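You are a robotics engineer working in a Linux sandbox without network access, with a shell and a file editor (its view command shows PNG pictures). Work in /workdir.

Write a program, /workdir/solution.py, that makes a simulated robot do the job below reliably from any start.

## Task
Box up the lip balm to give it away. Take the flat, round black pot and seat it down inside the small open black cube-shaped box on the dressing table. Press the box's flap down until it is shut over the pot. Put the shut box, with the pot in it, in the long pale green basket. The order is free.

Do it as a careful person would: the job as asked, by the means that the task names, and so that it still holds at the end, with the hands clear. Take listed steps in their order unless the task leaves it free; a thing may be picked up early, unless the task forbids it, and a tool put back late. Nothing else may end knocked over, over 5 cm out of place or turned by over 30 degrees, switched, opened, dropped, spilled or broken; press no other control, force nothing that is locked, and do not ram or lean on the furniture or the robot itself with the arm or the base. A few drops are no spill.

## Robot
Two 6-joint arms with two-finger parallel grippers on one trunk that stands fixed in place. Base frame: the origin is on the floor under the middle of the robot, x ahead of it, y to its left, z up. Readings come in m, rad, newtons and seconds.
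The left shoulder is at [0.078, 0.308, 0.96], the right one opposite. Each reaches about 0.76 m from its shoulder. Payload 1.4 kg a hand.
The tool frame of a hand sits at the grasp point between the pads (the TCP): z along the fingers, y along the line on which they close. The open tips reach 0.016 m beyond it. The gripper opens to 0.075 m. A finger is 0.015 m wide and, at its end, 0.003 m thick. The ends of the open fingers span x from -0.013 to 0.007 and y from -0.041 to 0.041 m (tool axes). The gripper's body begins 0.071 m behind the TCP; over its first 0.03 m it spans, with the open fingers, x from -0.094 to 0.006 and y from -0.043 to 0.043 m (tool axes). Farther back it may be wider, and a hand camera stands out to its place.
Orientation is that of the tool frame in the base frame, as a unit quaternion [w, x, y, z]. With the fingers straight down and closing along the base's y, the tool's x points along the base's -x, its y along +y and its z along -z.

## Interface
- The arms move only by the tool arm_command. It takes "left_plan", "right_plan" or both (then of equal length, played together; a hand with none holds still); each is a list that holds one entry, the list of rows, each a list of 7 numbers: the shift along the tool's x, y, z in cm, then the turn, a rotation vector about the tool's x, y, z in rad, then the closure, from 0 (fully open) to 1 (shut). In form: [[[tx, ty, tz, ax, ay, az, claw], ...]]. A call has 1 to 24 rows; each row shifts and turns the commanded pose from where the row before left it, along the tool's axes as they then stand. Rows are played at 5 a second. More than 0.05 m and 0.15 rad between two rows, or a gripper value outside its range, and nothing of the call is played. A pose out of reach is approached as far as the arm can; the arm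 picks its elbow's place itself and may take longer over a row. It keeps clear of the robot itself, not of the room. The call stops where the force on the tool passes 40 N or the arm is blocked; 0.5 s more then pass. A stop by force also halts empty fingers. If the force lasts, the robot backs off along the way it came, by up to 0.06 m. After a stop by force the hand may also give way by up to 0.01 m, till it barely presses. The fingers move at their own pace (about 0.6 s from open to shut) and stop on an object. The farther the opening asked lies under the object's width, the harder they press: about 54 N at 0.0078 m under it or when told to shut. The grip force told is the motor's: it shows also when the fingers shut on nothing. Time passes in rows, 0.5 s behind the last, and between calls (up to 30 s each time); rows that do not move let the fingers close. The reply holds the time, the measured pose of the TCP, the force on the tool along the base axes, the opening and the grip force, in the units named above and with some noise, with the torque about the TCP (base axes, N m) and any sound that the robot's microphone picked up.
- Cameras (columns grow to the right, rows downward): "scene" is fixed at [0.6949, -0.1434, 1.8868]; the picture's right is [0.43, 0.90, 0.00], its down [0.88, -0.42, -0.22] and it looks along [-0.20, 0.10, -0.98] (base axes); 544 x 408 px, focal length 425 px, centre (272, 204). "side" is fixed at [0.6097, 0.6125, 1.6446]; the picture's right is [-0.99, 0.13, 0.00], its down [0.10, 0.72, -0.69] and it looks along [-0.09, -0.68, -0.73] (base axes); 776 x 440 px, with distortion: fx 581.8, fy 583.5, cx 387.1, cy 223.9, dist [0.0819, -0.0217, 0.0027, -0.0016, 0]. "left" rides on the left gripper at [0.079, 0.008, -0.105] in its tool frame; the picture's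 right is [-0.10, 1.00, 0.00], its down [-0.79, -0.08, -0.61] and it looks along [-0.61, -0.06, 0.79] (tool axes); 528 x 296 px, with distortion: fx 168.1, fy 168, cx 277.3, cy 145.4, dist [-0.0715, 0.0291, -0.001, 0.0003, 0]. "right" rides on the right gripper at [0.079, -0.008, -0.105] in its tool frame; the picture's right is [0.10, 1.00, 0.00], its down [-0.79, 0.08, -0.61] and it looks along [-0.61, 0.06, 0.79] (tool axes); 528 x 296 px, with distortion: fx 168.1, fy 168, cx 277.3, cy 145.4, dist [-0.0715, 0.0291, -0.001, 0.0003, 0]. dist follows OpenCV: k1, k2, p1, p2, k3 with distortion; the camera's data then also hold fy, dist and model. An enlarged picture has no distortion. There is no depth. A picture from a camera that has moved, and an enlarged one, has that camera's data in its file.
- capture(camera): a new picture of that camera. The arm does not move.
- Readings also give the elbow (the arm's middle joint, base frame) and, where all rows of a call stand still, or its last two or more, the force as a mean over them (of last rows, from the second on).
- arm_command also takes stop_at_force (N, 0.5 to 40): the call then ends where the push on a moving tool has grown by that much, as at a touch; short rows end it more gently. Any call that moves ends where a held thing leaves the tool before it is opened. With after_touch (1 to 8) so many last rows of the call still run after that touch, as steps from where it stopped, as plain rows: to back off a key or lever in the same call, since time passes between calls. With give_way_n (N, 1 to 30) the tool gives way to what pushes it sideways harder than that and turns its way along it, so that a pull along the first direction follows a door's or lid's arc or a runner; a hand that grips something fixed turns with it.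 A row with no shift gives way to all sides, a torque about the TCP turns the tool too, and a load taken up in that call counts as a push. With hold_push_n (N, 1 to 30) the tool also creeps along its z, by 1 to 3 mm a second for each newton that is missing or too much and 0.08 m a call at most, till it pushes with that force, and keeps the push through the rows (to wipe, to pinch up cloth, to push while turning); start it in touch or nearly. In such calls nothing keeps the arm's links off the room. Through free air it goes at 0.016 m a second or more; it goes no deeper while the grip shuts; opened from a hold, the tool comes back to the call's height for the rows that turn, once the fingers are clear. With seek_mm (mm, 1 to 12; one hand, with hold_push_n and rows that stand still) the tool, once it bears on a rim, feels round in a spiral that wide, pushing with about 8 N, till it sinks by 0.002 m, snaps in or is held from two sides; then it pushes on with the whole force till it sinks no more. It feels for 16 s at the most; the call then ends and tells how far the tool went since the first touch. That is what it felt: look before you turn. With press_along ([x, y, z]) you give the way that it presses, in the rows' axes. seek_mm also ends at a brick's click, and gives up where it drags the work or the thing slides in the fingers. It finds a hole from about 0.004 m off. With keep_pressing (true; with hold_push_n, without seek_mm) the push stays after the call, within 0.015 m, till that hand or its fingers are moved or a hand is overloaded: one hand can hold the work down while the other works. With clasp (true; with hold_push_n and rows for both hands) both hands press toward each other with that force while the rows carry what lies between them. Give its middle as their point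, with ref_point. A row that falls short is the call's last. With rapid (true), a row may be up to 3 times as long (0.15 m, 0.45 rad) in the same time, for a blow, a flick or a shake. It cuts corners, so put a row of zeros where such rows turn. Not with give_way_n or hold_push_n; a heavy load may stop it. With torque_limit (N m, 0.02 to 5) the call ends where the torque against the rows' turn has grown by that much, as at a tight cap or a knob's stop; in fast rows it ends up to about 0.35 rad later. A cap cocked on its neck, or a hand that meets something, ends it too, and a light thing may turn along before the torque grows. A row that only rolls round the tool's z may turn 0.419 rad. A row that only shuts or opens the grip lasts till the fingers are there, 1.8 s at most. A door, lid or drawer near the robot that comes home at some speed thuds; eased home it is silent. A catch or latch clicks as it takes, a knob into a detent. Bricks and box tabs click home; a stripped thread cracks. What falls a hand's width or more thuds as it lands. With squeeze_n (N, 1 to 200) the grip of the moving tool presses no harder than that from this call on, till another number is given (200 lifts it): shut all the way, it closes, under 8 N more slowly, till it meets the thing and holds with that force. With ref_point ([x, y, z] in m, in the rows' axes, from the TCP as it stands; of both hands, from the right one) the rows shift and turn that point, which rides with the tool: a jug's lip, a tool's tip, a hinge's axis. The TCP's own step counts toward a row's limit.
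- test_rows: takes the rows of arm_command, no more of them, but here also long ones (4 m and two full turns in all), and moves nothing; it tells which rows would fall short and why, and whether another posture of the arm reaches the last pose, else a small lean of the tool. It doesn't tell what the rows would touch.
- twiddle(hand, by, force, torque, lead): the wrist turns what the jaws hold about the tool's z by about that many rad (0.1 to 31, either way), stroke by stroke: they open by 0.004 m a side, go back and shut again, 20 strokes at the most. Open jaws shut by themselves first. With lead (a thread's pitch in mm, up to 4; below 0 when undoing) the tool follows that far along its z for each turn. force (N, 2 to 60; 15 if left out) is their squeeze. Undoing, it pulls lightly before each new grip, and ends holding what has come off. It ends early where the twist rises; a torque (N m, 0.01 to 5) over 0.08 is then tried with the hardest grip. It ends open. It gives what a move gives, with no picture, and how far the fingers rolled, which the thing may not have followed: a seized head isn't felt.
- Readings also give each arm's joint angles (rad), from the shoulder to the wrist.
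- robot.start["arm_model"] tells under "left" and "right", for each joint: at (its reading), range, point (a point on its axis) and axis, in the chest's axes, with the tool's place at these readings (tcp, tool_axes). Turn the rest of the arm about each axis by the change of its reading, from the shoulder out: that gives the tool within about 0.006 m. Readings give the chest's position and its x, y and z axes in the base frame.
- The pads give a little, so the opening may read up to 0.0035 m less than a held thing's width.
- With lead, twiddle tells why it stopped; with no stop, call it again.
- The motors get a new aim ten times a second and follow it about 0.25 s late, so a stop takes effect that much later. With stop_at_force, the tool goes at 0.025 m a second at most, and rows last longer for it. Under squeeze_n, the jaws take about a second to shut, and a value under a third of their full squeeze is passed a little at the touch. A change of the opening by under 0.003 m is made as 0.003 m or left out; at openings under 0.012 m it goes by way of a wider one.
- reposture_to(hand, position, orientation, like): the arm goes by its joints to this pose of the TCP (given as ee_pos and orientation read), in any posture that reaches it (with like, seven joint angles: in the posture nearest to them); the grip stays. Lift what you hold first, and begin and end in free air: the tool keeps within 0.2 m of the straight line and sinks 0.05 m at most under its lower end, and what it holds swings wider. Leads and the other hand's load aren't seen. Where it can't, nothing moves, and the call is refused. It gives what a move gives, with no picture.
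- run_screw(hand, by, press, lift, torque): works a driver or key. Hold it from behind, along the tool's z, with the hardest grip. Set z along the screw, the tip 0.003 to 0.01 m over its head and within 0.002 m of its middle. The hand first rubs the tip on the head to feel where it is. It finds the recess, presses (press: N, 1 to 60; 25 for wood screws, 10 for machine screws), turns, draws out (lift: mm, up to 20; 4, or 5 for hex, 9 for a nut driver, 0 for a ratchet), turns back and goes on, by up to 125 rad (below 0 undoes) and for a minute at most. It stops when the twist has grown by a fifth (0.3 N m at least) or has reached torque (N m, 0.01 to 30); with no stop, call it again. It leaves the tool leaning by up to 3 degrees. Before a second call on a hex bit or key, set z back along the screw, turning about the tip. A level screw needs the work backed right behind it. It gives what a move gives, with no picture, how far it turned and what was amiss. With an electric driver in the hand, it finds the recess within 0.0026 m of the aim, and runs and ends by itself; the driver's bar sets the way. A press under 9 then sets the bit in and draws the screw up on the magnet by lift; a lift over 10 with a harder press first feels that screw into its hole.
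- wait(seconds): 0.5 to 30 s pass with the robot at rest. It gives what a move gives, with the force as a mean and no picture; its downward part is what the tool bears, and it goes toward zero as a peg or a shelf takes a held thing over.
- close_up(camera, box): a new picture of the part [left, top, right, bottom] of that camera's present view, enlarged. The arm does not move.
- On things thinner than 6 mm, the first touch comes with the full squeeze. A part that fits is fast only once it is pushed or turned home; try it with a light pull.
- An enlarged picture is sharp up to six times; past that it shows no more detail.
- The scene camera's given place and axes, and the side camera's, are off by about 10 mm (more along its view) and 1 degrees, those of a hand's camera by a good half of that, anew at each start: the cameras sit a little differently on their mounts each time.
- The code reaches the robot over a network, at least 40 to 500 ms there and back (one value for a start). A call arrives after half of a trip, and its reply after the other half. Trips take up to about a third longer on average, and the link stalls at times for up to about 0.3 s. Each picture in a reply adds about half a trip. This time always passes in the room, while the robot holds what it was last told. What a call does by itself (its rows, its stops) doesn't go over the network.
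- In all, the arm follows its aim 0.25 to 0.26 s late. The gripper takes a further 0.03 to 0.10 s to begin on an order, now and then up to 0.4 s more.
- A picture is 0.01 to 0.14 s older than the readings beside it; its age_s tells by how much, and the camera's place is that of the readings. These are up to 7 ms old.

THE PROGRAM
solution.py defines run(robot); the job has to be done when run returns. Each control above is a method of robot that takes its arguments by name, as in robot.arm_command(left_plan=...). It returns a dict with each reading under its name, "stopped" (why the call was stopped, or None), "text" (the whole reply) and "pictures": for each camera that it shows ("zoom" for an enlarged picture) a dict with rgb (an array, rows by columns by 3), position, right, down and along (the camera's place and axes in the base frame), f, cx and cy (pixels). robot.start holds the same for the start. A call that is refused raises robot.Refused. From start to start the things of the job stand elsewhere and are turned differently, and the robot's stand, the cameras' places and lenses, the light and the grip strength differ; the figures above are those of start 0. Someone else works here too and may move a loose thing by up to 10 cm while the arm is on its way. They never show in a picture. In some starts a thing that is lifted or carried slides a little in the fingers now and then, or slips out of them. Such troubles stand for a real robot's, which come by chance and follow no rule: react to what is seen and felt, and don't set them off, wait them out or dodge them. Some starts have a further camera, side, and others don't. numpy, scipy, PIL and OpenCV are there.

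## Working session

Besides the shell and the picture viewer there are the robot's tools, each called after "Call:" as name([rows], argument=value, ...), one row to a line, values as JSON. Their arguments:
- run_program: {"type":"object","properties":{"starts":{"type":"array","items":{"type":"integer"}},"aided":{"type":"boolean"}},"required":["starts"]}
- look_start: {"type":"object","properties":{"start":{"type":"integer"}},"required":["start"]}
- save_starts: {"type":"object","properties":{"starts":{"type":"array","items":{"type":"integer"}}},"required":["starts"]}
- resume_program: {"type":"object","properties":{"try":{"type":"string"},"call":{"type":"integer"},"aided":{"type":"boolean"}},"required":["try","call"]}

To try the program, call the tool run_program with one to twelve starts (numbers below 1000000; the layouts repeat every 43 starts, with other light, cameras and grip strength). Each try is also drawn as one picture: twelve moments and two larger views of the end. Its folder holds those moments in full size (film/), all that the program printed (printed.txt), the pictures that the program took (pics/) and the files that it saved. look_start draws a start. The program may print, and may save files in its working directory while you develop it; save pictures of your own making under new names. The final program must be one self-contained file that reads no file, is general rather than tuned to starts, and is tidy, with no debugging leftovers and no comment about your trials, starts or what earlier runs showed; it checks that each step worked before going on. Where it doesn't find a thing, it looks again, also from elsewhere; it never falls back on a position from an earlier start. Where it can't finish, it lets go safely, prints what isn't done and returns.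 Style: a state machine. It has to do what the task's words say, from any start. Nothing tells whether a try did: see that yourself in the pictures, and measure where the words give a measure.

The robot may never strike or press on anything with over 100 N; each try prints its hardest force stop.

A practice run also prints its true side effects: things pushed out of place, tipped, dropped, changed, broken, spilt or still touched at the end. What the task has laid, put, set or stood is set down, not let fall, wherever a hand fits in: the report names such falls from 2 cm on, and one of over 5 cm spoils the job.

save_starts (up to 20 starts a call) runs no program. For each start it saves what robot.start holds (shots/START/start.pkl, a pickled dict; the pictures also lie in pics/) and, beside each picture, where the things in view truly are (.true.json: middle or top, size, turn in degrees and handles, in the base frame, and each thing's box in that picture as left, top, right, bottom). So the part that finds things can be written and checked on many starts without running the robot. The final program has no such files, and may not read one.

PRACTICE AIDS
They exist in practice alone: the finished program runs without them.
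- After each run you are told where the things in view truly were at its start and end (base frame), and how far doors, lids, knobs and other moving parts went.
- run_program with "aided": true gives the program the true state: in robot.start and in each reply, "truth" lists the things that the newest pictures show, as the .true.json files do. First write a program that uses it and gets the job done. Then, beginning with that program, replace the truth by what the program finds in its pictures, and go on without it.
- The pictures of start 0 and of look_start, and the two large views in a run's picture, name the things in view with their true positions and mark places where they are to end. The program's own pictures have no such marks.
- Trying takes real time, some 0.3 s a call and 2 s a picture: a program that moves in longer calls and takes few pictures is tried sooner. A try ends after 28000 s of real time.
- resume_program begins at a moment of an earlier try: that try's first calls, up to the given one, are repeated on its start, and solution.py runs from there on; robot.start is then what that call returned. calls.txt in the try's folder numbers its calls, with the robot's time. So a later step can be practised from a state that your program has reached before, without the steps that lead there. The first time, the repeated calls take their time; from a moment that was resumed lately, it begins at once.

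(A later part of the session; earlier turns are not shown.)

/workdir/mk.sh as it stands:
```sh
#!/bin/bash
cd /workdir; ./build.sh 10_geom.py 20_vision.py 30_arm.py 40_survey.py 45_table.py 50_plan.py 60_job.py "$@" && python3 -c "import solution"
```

```bash
cd /workdir && ./mk.sh && wc solution.py && sed -n 1,640p solution.py
```

```text
 1777 10888 89378 solution.py
"""Box up the lip balm: pot into the box, flap shut, box into the green basket.

The scene camera gives a map of the table. Each hand camera ties its arm to that
map at the thing to be handled. A planner picks the hand, the grip and the way,
and a state machine (class Job) runs the steps and checks each one.
Poses are 4 x 4 matrices; lengths are in metres and angles in radians.
"""
from collections import namedtuple
from contextlib import suppress
from functools import partial
from itertools import compress

import cv2
import numpy as np
from scipy.ndimage import map_coordinates
from scipy.spatial.transform import Rotation

TABLE = 0.75
POT_RADIUS, POT_HEIGHT, POT_SEAM = 0.0185, 0.027, 0.0165
BOX_HALF, BOX_HEIGHT, FLAP_LENGTH = 0.0216, 0.0416, 0.0435
POT_WIDTH, BOX_WIDTH, WALL_WIDTH = 2 * POT_RADIUS, 2 * BOX_HALF, 0.001
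FLAP_OPEN, FLAP_WIDE = np.radians([105, 124])
BASKET_HEIGHT, BASKET_FLOOR = 0.056, 0.002
GREEN_HALF, WHITE_HALF = np.array([0.1275, 0.0415]), np.array([0.128, 0.088])
FULL_OPENING = 0.075


class Trouble(Exception):
    """A step did not work out; the job is surveyed anew."""


class Awkward(Trouble):
    """A step cannot be done with the box standing as it does."""


class Unseen(Trouble):
    """A picture does not show the thing sought."""


class Unclear(Unseen):
    """A picture shows something there, but too poorly to go by."""


class Slipped(Trouble):
    """The load has left the fingers."""


# ------------------------------------------------------------------ geometry

def turn(axis, angle):
    """Rotation matrices about axis 0, 1 or 2, for any array of angles."""
    angle = np.asarray(angle, float)
    i, j = (axis + 1) % 3, (axis + 2) % 3
    R = np.zeros(angle.shape + (3, 3))
    R[..., axis, axis] = 1
    R[..., i, i] = R[..., j, j] = np.cos(angle)
    R[..., j, i], R[..., i, j] = np.sin(angle), -np.sin(angle)
    return R


def frame(R, p):
    p = np.asarray(p, float)
    T = np.zeros(np.broadcast_shapes(R.shape[:-2], p.shape[:-1]) + (4, 4))
    T[..., :3, :3], T[..., :3, 3], T[..., 3, 3] = R, p, 1
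    return T


def upright(x, y, z, yaw):
    return frame(turn(2, yaw), np.stack(np.broadcast_arrays(x, y, z), -1))


def moved(T, shift):
    return frame(T[..., :3, :3], T[..., :3, 3] + shift)


def raised(T, height):
    return moved(T, [0, 0, height])


def inverse(T):
    R = np.swapaxes(T[..., :3, :3], -1, -2)
    return frame(R, -(R @ T[..., :3, 3:])[..., 0])


def carry(T, points):
    """Points (n x 3) of the frame T, seen from outside it."""
    return points @ np.swapaxes(T[..., :3, :3], -1, -2) + T[..., None, :3, 3]


def from_step(step):
    return frame(Rotation.from_rotvec(step[3:6]).as_matrix(), step[:3])


def to_step(T):
    return np.r_[T[:3, 3], Rotation.from_matrix(T[:3, :3]).as_rotvec()]


def yaw_of(T):
    return np.arctan2(T[..., 1, 0], T[..., 0, 0])


def tilt_of(T):
    return np.arccos(np.clip(T[..., 2, 2], -1, 1))


def wrap(angle, period=2 * np.pi):
    return (angle + period / 2) % period - period / 2


def tool_axes(heading, pitch):
    """Fingers leaning from straight down toward `heading`, closing level."""
    return turn(2, heading) @ turn(1, -np.asarray(pitch)) @ np.diag([-1.0, 1, -1])


def straight(start, end, step=0.01):
    """Poses along the straight line after `start`, up to `end`."""
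    change = to_step(inverse(start) @ end)
    count = int(max(np.linalg.norm(change[:3]) / step, np.linalg.norm(change[3:]) / 0.07)) + 1
    return np.array([start @ from_step(change * (i + 1) / count) for i in range(count)])


def grid(*axes):
    return [a.ravel() for a in np.meshgrid(*axes, indexing="ij")]


def corners(x, y, z):
    return np.stack(grid(x, y, z), 1).astype(float)


def slopes(function, x, step=1e-5):
    """A function's value at x and its Jacobian there."""
    value = function(x)
    return value, np.stack([(function(x + d) - value) / step for d in np.eye(len(x)) * step], 1)


# -------------------------------------------------------------------- shapes
# A shape is a list of convex parts. Glossy faces look pale when seen at a glancing angle,
# so flat parts have a normal and round ones an axis. The box's hinge lies on its +x side.

Part = namedtuple("Part", "points normal axis", defaults=[None, None])
UP = np.array([0, 0, 1.0])
QUARTERS = upright(0, 0, 0, np.arange(4) * np.pi / 2)
HINGE = np.array([0.0211, 0, BOX_HEIGHT])
# Sections of a finger: z, front x, back x, inner and outer y beyond half the opening.
FINGER = np.array([[16, 6.6, -4, 0.1, 2.8], [13, 6.8, -8.5, 0, 3.3], [-11, 6.8, -27.2, 0.4, 7.5],
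                   [-38, 7.1, -54.1, 2.7, 18.5], [-62, 7.1, -94, 2.7, 28]]) / 1000
FINGERTIP = np.array([0.0068, 0, 0.016])


def flap_axes(angle):
    """From the hinge along the flap, and out of its outer face."""
    return (np.array([-np.cos(angle), 0, np.sin(angle)]),
            np.array([np.sin(angle), 0, np.cos(angle)]))


def box_shape(angle):
    sides = [-BOX_HALF, BOX_HALF]
    wall = corners([BOX_HALF], sides, [0, BOX_HEIGHT - 0.0005])
    parts = [Part(wall @ R.T, R[:, 0]) for R in turn(2, np.arange(4) * np.pi / 2)]
    parts.append(Part(corners(sides, sides, [BOX_HEIGHT - 0.0005]), -UP if angle < 0.1 else None))
    along, out = flap_axes(angle)
    flap = HINGE + corners([-0.001, FLAP_LENGTH], sides, [-0.0004, 0.0004]) @ np.array(
        [along, [0, 1, 0], out])
    return parts + [Part(flap, out), Part(flap, -out)]


def pot_level(tip):
    """How high the pot's middle is when it rests tipped over by this angle."""
    return POT_RADIUS * abs(np.sin(tip)) + POT_HEIGHT / 2 * abs(np.cos(tip))


def pot_frame(tip):
    """The frame of the pot's base when it rests tipped over toward +x."""
    return frame(turn(1, tip), pot_level(tip) * UP) @ upright(0, 0, -POT_HEIGHT / 2, 0)


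def pot_shape(tip):
    rim, own = turn(2, np.arange(40) * np.pi / 20)[:, :, 0], pot_frame(tip)
    rings = [(0.0018, 0), (0.0006, 0.0012), (0, POT_SEAM), (0, POT_HEIGHT - 0.0012), (0.001, POT_HEIGHT)]
    rings, axis = [carry(own, rim * (POT_RADIUS - less) + z * UP) for less, z in rings], own[:3, 2]
    ends = (rings[-2:], axis), (rings[:2], -axis)
    return [Part(np.vstack(rings), axis=axis)] + [Part(np.vstack(end), out if out[2] < 0.5 else None)
                                                  for end, out in ends]


def basket_shape(_=None):
    bend = turn(2, np.radians([0, 30, 60, 90]))[:, :2, 0] * 0.012
    rings = [(0.009, 0), (0, BASKET_HEIGHT - 0.004), (0.001, BASKET_HEIGHT)]
    return [Part(np.array([[*(sign * (GREEN_HALF - less - 0.012 + step)), z] for less, z in rings
                           for sign in corners([-1, 1], [-1, 1], [0])[:, :2] for step in bend]))]


def finger_sections(opening, side):
    return np.array([corners([front, back], [side * (opening / 2 + inner), side * (opening / 2 + outer)], [z])
                     for z, front, back, inner, outer in FINGER])


def finger_shape(opening, roots=False):
    spans = [(0, 3), (2, 4), (3, 5)][:3 if roots else 2]
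    return [Part(np.vstack(finger_sections(opening, side)[a:b])) for side in (-1, 1) for a, b in spans]


def gripper_shape(opening):
    body = Part(corners([-0.094, 0.004], [-0.05, 0.05], [-0.09, -0.056]))
    return finger_shape(opening, roots=True) + [body]


def placed(T, shape):
    return [Part(carry(T, part.points)) for part in shape]


# -------------------------------------------------------------------- vision

Fit = namedtuple("Fit", "pose angle doubt hits share detail", defaults=[0])
NO_FIT = Fit(None, 0, None, 0, 0)
DARK_FACING = 0.45


def camera_pose(picture):
    axes = np.array([picture["right"], picture["down"], picture["along"]]).T
    return frame(Rotation.from_matrix(axes).as_matrix(), picture["position"])


def painted(size, polygons):
    mask = np.zeros(size, "u1")
    for polygon in polygons:
        cv2.fillConvexPoly(mask, np.round(polygon * 8).astype("i4"), 1, shift=3)
    return mask


class View:
    """A picture without distortion, in which the things sought are dark."""

    def __init__(self, picture, pose):
        self.rgb, self.pose = picture["rgb"], pose
        self.f, self.centre = picture["f"], np.array([picture["cx"], picture["cy"]]) - 0.5
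        self.tone = cv2.GaussianBlur(self.rgb.astype("f").mean(2), (0, 0), 0.6)
        self.light = np.percentile(self.tone, 75)
        self.covered = np.zeros(self.tone.shape, "u1")

    def project(self, points):
        local = (points - self.pose[:3, 3]) @ self.pose[:3, :3]
        return self.centre + self.f * local[..., :2] / np.maximum(local[..., 2:], 0.01)

    def on_level(self, pixels, z):
        """Where the rays through these pixels meet the level z."""
        flat = (np.asarray(pixels, float) - self.centre) / self.f
        rays = flat @ self.pose[:3, :2].T + self.pose[:3, 2]
        return self.pose[:3, 3] + rays * (z - self.pose[2, 3]) / rays[..., 2:]

    def sample(self, image, pixels, outside=np.nan):
        pixels = pixels.astype("f")
        return cv2.remap(image, pixels[..., 0], pixels[..., 1], cv2.INTER_LINEAR, borderValue=outside)

    def hull(self, points):
        """The outline of convex points: their order, its corners and outward normals."""
        pixels = self.project(points)
        order = cv2.convexHull(pixels.astype("f"), returnPoints=False)[:, 0]
        sides = pixels[np.roll(order, -1)] - pixels[order]
        return order, pixels[order], sides[:, ::-1] * [1, -1] / (np.hypot(*sides.T)[:, None] + 1e-9)

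    def mask(self, parts):
        return painted(self.tone.shape, [self.hull(part.points)[1] for part in parts])

    def cover(self, parts, margin):
        """Leave out of account where these parts lie in the picture."""
        self.covered |= cv2.dilate(self.mask(parts), np.ones((2 * margin + 1,) * 2, "u1"))

    def darkness(self):
        return np.clip((0.5 - self.tone / self.light) / 0.2, 0, 1).astype("f")

    def shades(self, points):
        """How light the picture is at those of the points that show; the table is about 1."""
        pixels = self.project(points)[None]
        return self.sample(self.tone, pixels, 0)[self.sample(self.covered, pixels, 1) == 0] / self.light


def facing(part, eye):
    """How squarely a part faces an eye: 1 for full on, 0 for edge on."""
    sight = eye - part.points.mean(0)
    sight = sight / np.linalg.norm(sight)
    if part.axis is not None:
        return np.linalg.norm(np.cross(part.axis, sight))
    return 1 if part.normal is None else part.normal @ sight


def outline(view, shape, pose):
    """Points on the shape's free outline, as weights of its corners; their normals; and how many of
    them should show. A glancing part may look dark or pale, so its inner or its outer edge shows."""
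    eye = carry(inverse(pose), view.pose[None, :3, 3])[0]
    points = carry(pose, np.vstack([part.points for part in shape]))
    firsts = np.cumsum([0] + [len(part.points) for part in shape])
    seen = [(first, facing(part, eye) > DARK_FACING, *view.hull(points[first:last]))
            for part, first, last in zip(shape, firsts, firsts[1:]) if facing(part, eye) > 0.1]
    weights, normals, due = [], [], 0
    for first, sure, order, hull, out in seen:
        lengths = np.hypot(*(np.roll(hull, -1, 0) - hull).T)
        ends = np.cumsum(lengths)
        run = np.arange(2, ends[-1], max(3, ends[-1] / 150))
        side = np.searchsorted(ends, run)
        left = ((ends[side] - run) / lengths[side])[:, None]
        own = np.eye(len(points))[first + order]
        weight = left * own[side] + (1 - left) * np.roll(own, -1, 0)[side]
        beyond = view.project(weight @ points) + 3.5 * out[side]
        free = view.sample(view.covered, beyond[None], 1)[0] == 0
        for other, dark, _, other_hull, other_out in seen:
            if other != first:
                clear = ((beyond[:, None] - other_hull) * other_out).sum(2).max(1) > 2.5
                free, sure = (free & clear, sure) if dark else (free, sure & clear)
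        weights.append(weight[free])
        normals.append(out[side][free])
        due += (free.sum() + (free & sure).sum()) / 2
    return np.vstack(weights), np.vstack(normals), due


def find_edges(view, pixels, normals, reach):
    """How far along each normal the picture turns from dark to light, and whether it does."""
    steps = np.arange(-reach - 5, reach + 5.01, 0.5)
    rays = pixels[:, None] + normals[:, None] * steps[:, None]
    sideways = (normals[:, ::-1] * [1, -1])[:, None]
    profile = sum(view.sample(view.tone, rays + k * sideways) for k in (-1, 0, 1)) / 3
    i = np.arange(10, len(steps) - 10)
    rise = np.nan_to_num((profile[:, i + 2] - profile[:, i - 2]) / (profile[:, i - 5] + 25), nan=-1)
    best = i[(rise * np.exp(-0.5 * (steps[i] / reach) ** 2)).argmax(1)]
    window = np.nan_to_num(np.take_along_axis(profile, best[:, None] + np.arange(-9, 10), 1))
    dark, light = window[:, :3].mean(1), window[:, -3:].mean(1)
    lit = (window[:, 3:-3] - dark[:, None]) / np.maximum(light - dark, 1)[:, None]
    fine = 3 - (lit.sum(1) - (lit[:, 0] + lit[:, -1]) / 2) / 2
    return steps[best] + fine + 0.25, (light > 1.4 * dark + 8) & (abs(fine) < 1) & (window.min(1) > 0)


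def match(view, shape, pose, spread, scales=(1,)):
    """Slide the shape over the picture to where it is dark inside and light around."""
    dark = np.clip(np.log(0.6 * view.light / (view.tone + 1)) / 2, 0, 1)
    dark = np.where(view.covered, 0.4, dark).astype("f")
    eye, best = view.pose[:3, 3], (-np.inf, pose)
    sure = [facing(part, carry(inverse(pose), eye[None])[0]) > DARK_FACING for part in shape]
    for scale in scales:
        trial = moved(pose, (pose[:3, 3] - eye) * (scale - 1))
        hulls = [np.clip(view.hull(part.points)[1], -500, 1300) for part in placed(trial, shape)]
        low = np.vstack(hulls).min(0).astype(int) - 10
        size = np.vstack(hulls).max(0).astype(int) + 11 - low
        whole = painted(size[::-1], [hull - low for hull in hulls])
        inside = painted(size[::-1], [hull - low for hull in compress(hulls, sure)])
        around = cv2.dilate(whole, np.ones((15, 15), "u1")) - whole
        pattern = inside / max(inside.sum(), 1) - around / around.sum()
        pixel = max((trial[:3, 3] - eye) @ view.pose[:3, 2], 0.03) / view.f
        reach = int(3 * spread / pixel)
        window = cv2.warpAffine(dark, np.c_[np.eye(2), reach - low], (size + 2 * reach).tolist(), borderValue=0.4)
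        scores = cv2.matchTemplate(window, pattern.astype("f"), cv2.TM_CCORR)
        shifts = (np.indices(scores.shape)[::-1].transpose(1, 2, 0) - reach) * pixel
        scores = scores - 0.03 * (shifts ** 2).sum(2) / spread ** 2
        peak = np.unravel_index(scores.argmax(), scores.shape)
        if scores[peak] > best[0]:
            best = scores[peak], moved(trial, view.pose[:3, :2] @ shifts[peak])
    return best


def fit(view, shape_at, pose, angle, spread, reaches=(10, 5, 2.5, 2.5)):
    """Lay a shape's outline on the picture's edges. `spread` tells how freely the pose
    (shift and turn in its own axes) and the shape's one free measure may change."""
    spread, x = np.array(spread, float), np.zeros(7)
    shape = shape_at(angle)
    rest = np.vstack([part.points for part in shape])

    def pixels_at(x):
        points = rest if x[6] == 0 else np.vstack([part.points for part in shape_at(angle + x[6])])
        return view.project(carry(pose @ from_step(x), weights @ points))

    for reach in reaches:
        weights, normals, due = outline(view, shape_at(angle + x[6]), pose @ from_step(x))
        if len(weights) < 12:
            return NO_FIT
        start = pixels_at(x)
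        offsets, clear = find_edges(view, start, normals, reach)
        for scale in (reach, reach / 2, reach / 4, reach / 5):
            miss, J = slopes(lambda x: ((pixels_at(x) - start) * normals).sum(1) - offsets, x)
            trust = clear / (1 + (miss / scale) ** 2) ** 2
            certainty = J.T * trust @ J + np.diag(spread ** -2)
            x = x - np.linalg.solve(certainty, J.T @ (trust * miss) + x / spread ** 2)
    hits = int((clear & (abs(miss) < 0.9)).sum())
    return Fit(pose @ from_step(x), angle + x[6], np.linalg.inv(certainty)[:6, :6], hits, hits / due)


def close_up(robot, camera, pose, point, span):
    """A view about `span` high around a point, by a camera at `pose`."""
    lens = robot.start["pictures"][camera]
    size = np.array(lens["rgb"].shape[1::-1])
    local = carry(inverse(pose), np.array([point]))[0]
    local[2] = max(local[2], 0.03)
    half = size / 2 * np.clip(span * lens["f"] / local[2] / size[1], 1 / 6, 0.98)
    middle = np.clip([lens["cx"], lens["cy"]] + lens["f"] * local[:2] / local[2], half, size - half)
    box = [int(v) for v in np.r_[middle - half, middle + half]]
    return View(robot.close_up(camera=camera, box=box)["pictures"]["zoom"], pose)


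# ----------------------------------------------------------------------- arm

UPPER_ARM, FOREARM, FOREARM_BEND = 0.264, np.hypot(0.245, 0.06), np.arctan2(0.06, 0.245)
WRIST_TO_TCP = np.array([0.044, 0, 0.1663])
JOINT_LOW = np.array([-2.58, -1.535, 0.035, -1.535, 0.035, -2.059])
JOINT_HIGH = np.array([3.01, 2.059, 3.054, 1.535, 3.106, 2.059])
ROW_UNITS = np.array([100, 100, 100, 1, 1, 1])
ROW_GRAIN = np.array([100, 100, 100, 1000, 1000, 1000])
# How far each joint trails its command, going down and going up.
JOINT_LAG = np.array([[-4, -14, -12, -8, -5, -5], [4, 14, 6, 8, 5, 5]]) / 1000
SHOULDER = np.eye(6)[1]
HOP = np.array([0.042, 0.042, 0.042, 0.02, 0.015, 0.01, 0.005, 0, 0, 0])
PARKED = np.array([-0.8, 0.1, 1.72, 1.32, np.pi / 2, 0])


class Arm:
    """One arm with its gripper and camera, moved in the map's frame.

    `error` holds six joint offsets and a shift that turn the readings into the
    true pose on the map; a Kalman filter learns them from what the camera sees."""

    def __init__(self, robot, name):
        self.robot, self.name = robot, name
        self.side = 1 if name == "left" else -1
        self.base = np.array(robot.start["chest position"]) + [0.06, 0.3 * self.side, 0]
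        self.read(robot.start)
        self.aim = self.forward(self.q)
        self.lead, self.hopping = np.zeros(6), False
        self.closure, self.clicked = 0.0, False
        self.mount = inverse(self.aim) @ camera_pose(robot.start["pictures"][name])
        self.calibrated = False
        self.forget()

    def forget(self):
        self.error, self.seen_at = np.zeros(9), None
        self.doubt = np.diag([0.015, 0.02, 0.02, 0.03, 0.03, 0.03, 0.022, 0.022, 0.004]) ** 2

    def read(self, reply):
        self.opening = reply[self.name + "_grip_width"]
        self.q = np.array(reply[self.name + "_joint angles"])[[0, 1, 3, 4, 5, 6]]
        axes = Rotation.from_quat(np.roll(reply[self.name + "_orientation"], -1)).as_matrix()
        self.sharpen(frame(axes, reply[self.name + "_ee_pos"]))

    def sharpen(self, pose):
        """Refine the joint angles with a reading of the tool's pose, which is steadier."""
        weight = np.array([10, 10, 10, 1, 1, 1])
        miss, J = slopes(lambda q: to_step(inverse(pose) @ self.forward(q)) * weight, self.q)
        self.q = self.q - np.linalg.solve(J.T @ J + np.eye(6), J.T @ miss)

    def forward(self, q):
        q = np.moveaxis(q, -1, 0)
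        R = turn(2, -self.side * q[0])
        p = self.base + R @ [0.02, 0, 0]
        for angle, link in ((q[1], [0, 0, UPPER_ARM]), (q[2] - np.pi / 2, [0.245, 0, 0.06]),
                            (q[3] - np.pi / 2, [0, 0, -0.074])):
            R = R @ turn(1, angle)
            p = p + R @ link
        R = R @ turn(0, self.side * (q[4] - np.pi / 2)) @ turn(2, self.side * q[5]) @ tool_axes(0, 0)
        return frame(R, p + R @ WRIST_TO_TCP)

    def backward(self, T):
        """Joint angles for poses, and the room (m) left to the arm's limits; below 0 is out of reach."""
        R = T[..., :3, :3]
        wrist = T[..., :3, 3] - R @ WRIST_TO_TCP - self.base
        swing = np.arctan2(wrist[..., 1], wrist[..., 0])
        M = turn(2, -swing) @ R @ tool_axes(0, 0)
        tilt = np.arctan2(M[..., 0, 2], M[..., 2, 2])
        out = np.hypot(wrist[..., 0], wrist[..., 1]) - 0.02 + 0.074 * np.sin(tilt)
        up = wrist[..., 2] + 0.074 * np.cos(tilt)
        span = np.hypot(out, up)
        bend = np.arccos(np.clip((span ** 2 - UPPER_ARM ** 2 - FOREARM ** 2) / (2 * UPPER_ARM * FOREARM), -1, 1))
        shoulder = np.arctan2(out, up) - np.arctan2(FOREARM * np.sin(bend), UPPER_ARM + FOREARM * np.cos(bend))
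        elbow = bend + FOREARM_BEND
        q = np.stack([-self.side * swing, shoulder, elbow, tilt + np.pi - shoulder - elbow,
                      np.pi / 2 - self.side * np.arcsin(np.clip(M[..., 1, 2], -1, 1)),
                      self.side * np.arctan2(M[..., 1, 0], M[..., 1, 1])], -1)
        slack = np.minimum(q - JOINT_LOW, JOINT_HIGH - q).min(-1)
        return q, np.minimum(UPPER_ARM + FOREARM - 0.003 - span, 0.2 * (slack - 0.05))

    def pose_at(self, q, error=None):
        error = self.error if error is None else error
        return moved(self.forward(q + error[:6]), error[6:])

    def joints_for(self, T):
        q, room = self.backward(moved(T, -self.error[6:]))
        return q - self.error[:6], room

    def bearing(self, places):
        return np.arctan2(places[..., 1] - self.base[1], places[..., 0] - self.base[0])

    def above(self, T, height):
        """A higher pose, leaning a little more so that it stays within reach."""
        swing = turn(2, self.bearing(T[..., :3, 3]))
        lean = swing @ turn(1, -1.1 * height) @ np.swapaxes(swing, -1, -2)
        return frame(lean @ T[..., :3, :3], T[..., :3, 3] + [0, 0, height])

    @property
    def pose(self):
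        return self.pose_at(self.q)

    def command(self, aims, **options):
        """Send tool poses, as the arm itself reckons them, row by row."""
        for first in range(0, len(aims), 24):
            rows = []
            for aim in aims[first:first + 24]:
                row = np.round(to_step(inverse(self.aim) @ aim) * ROW_UNITS * ROW_GRAIN) / ROW_GRAIN
                rows.append([*row.tolist(), self.closure])
                self.aim = self.aim @ from_step(row / ROW_UNITS)
            reply = self.robot.arm_command(**{self.name + "_plan": [rows]}, **options)
            self.read(reply)
            self.clicked |= "click" in reply["text"]
            if reply["stopped"]:
                self.aim, self.lead, self.hopping = self.forward(self.q), np.zeros(6), False
                kind = Slipped if "left the tool" in reply["stopped"] else Trouble
                raise kind(f"the {self.name} arm was stopped: {reply['stopped']}")

    def run_joints(self, goals, **options):
        """Go through joint angles, leading each moving joint by what it trails."""
        rows, last = [], self.q
        for goal in goals:
            change = goal - last
            self.lead = np.where(abs(change) < 3e-4, self.lead, np.where(change > 0, JOINT_LAG[1], JOINT_LAG[0]))
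            travel = np.linalg.norm(self.forward(goal)[:3, 3] - self.forward(last)[:3, 3])
            count = int(max(abs(change).sum() / 0.16, travel / 0.03)) + 1
            rows += [last + change * (i + 1) / count + self.lead for i in range(count)]
            last = goal
        aims, previous = [], self.aim
        for aim in self.forward(np.array(rows)):
            step = to_step(inverse(previous) @ aim)
            too_long = np.linalg.norm(step[:3]) > 0.048 or np.linalg.norm(step[3:]) > 0.145
            aims += list(straight(previous, aim, 0.03)) if too_long else [aim]
            previous = aim
        self.command(aims + [previous] * 2, **options)
        self.lead, self.hopping = rows[-1] - self.q, False

    def follow(self, poses):
        goals, room = self.joints_for(poses)
        if room.min() < -0.003:
            raise Trouble(f"a pose is out of the {self.name} arm's reach")
        self.run_joints(goals)

    def descend(self, goal):
        """Get over the goal early, then come straight down onto it."""
        height = self.pose[2, 3] - goal[2, 3]
        self.follow(np.array([self.above(goal, h) for h in np.linspace(0.8 * height, 0, int(abs(height) / 0.007) + 2)]))

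    def rise(self, height, slant=0):
        """Go up, with this sideways shift for each metre, or as nearly so as the reach allows."""
        way = [moved(self.above(self.pose, h), h * slant) for h in np.arange(0.01, height + 0.005, 0.01)]
        goals, room = self.joints_for(np.array(way))
        self.run_joints(goals if room.min() > -0.003 else [self.q - SHOULDER * height / 0.55])

    def steer(self, point, target):
        """The change of shoulder and wrist that brings a point of the tool onto a target."""
        now, J = slopes(lambda q: carry(self.pose_at(q), point[None])[0], self.q)
        change = np.zeros(6)
        change[[1, 3, 4]] = np.linalg.solve(J[:, [1, 3, 4]], target - now)
        return change

    def aim_joints(self, aims):
        self.command(list(self.forward(np.array(aims))))
        self.lead = aims[-1] - self.q

    def settle(self, point, target, within, tries, short=0):
        """Bring a point of the tool to where `short` more of the shoulder takes it onto a target.
        Small steps stick, so the hand hops and lands anew, aiming off by part of its last miss.
        Returns whether it stood right already."""
        for count in range(tries):
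            miss = self.steer(point, target) - SHOULDER * short
            if 0.2 * abs(miss[3:5]).max() < within and abs(miss[1]) < 0.0045:
                return count == 0
            aim = self.q + (self.lead + 0.65 * miss if self.hopping else SHOULDER * JOINT_LAG[1] + miss)
            self.aim_joints([aim - SHOULDER * up for up in HOP])
            self.hopping = True
        return False

    def dip(self, angle):
        """Lower the hand by the shoulder alone, which keeps the wrist as it is."""
        self.aim_joints([self.q + self.lead + SHOULDER * angle * part for part in (0.35, 0.7, 1, 1, 1)])

    def rest(self):
        """Take most of the lead out of the joints, or the hand creeps on when the fingers shake it."""
        self.aim_joints([self.q + 0.3 * self.lead])

    def grip(self, opening, squeeze=200):
        """Set the fingers and wait till they stand still."""
        self.closure = float(np.clip(1 - opening / FULL_OPENING, 0, 1))
        for _ in range(5):
            before = self.opening
            self.command([self.aim] * 6, squeeze_n=squeeze)
            if min(abs(self.opening - before), abs(self.opening - opening)) < 0.001:
                break

    def view(self, point, span):
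        """A close-up of a point, both in the tool's frame."""
        view = close_up(self.robot, self.name, self.mount, point, span)
        view.cover(gripper_shape(self.opening + 0.001), 3)
        return view

    def view_map(self, point, span):
        """A close-up of a point, both in the map's frame."""
        view = self.view(carry(inverse(self.pose), np.array([point]))[0], span)
        view.pose = self.pose @ self.mount
        return view

    def calibrate(self):
        """Find how the camera really sits, from the open fingers against a light ground."""
        view = close_up(self.robot, self.name, self.mount, [-0.008, 0, -0.003], 0.1)
        shape = finger_shape(self.opening)
        guesses = [match(view, shape, np.eye(4), 0.02, [scale])[1] for scale in (0.88, 0.94, 1, 1.06, 1.12)]
        view.cover([Part(np.vstack(finger_sections(self.opening, side)[3:])) for side in (-1, 1)], 3)
        from_camera = placed(inverse(self.mount), shape)
        found = max((fit(view, lambda _: from_camera, pose @ self.mount, 0, [0.02] * 3 + [0.007] * 3 + [1e-6])
                     for pose in guesses), key=lambda found: found.hits)
        if found.share > 0.55:
            self.mount = self.mount @ inverse(found.pose) @ self.mount
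            self.calibrated = True

    def learn(self, found, pose, spread):
        """Square a thing's pose in the tool's frame with its pose on the map, known to
        `spread`. Returns its bettered pose, or None if the two cannot be squared."""
        if self.seen_at is not None:
            change = abs(self.q - self.seen_at)
            self.doubt += np.diag(np.r_[0.002 + 0.03 * change, [0.0005 + 0.008 * change[:3].sum()] * 3]) ** 2
        self.seen_at = self.q
        miss, J = slopes(lambda e: to_step(inverse(pose) @ self.pose_at(self.q, e) @ found.pose), self.error)
        mapped = np.diag(spread) ** 2
        gain = np.linalg.inv(J @ self.doubt @ J.T + found.doubt + np.diag([0.0002] * 3 + [0.008] * 3) ** 2 + mapped)
        if miss @ gain @ miss > 50:
            return None
        self.error = self.error - self.doubt @ J.T @ gain @ miss
        self.doubt = self.doubt - self.doubt @ J.T @ gain @ J @ self.doubt
        return pose @ from_step(mapped @ gain @ miss)


# -------------------------------------------------------------------- survey

CELL, MAP_LOW, MAP_HIGH = 0.004, np.array([0.3, -0.7]), np.array([1.0, 0.6])
CELLS = np.stack(np.meshgrid(*map(np.arange, MAP_LOW, MAP_HIGH, [CELL] * 2), indexing="ij"), -1)


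def from_above(view, image, z):
    """A picture laid out on the map's cells at the level z."""
    return view.sample(image, view.project(np.dstack([CELLS, np.full(CELLS.shape[:2], z)])), 0)
```

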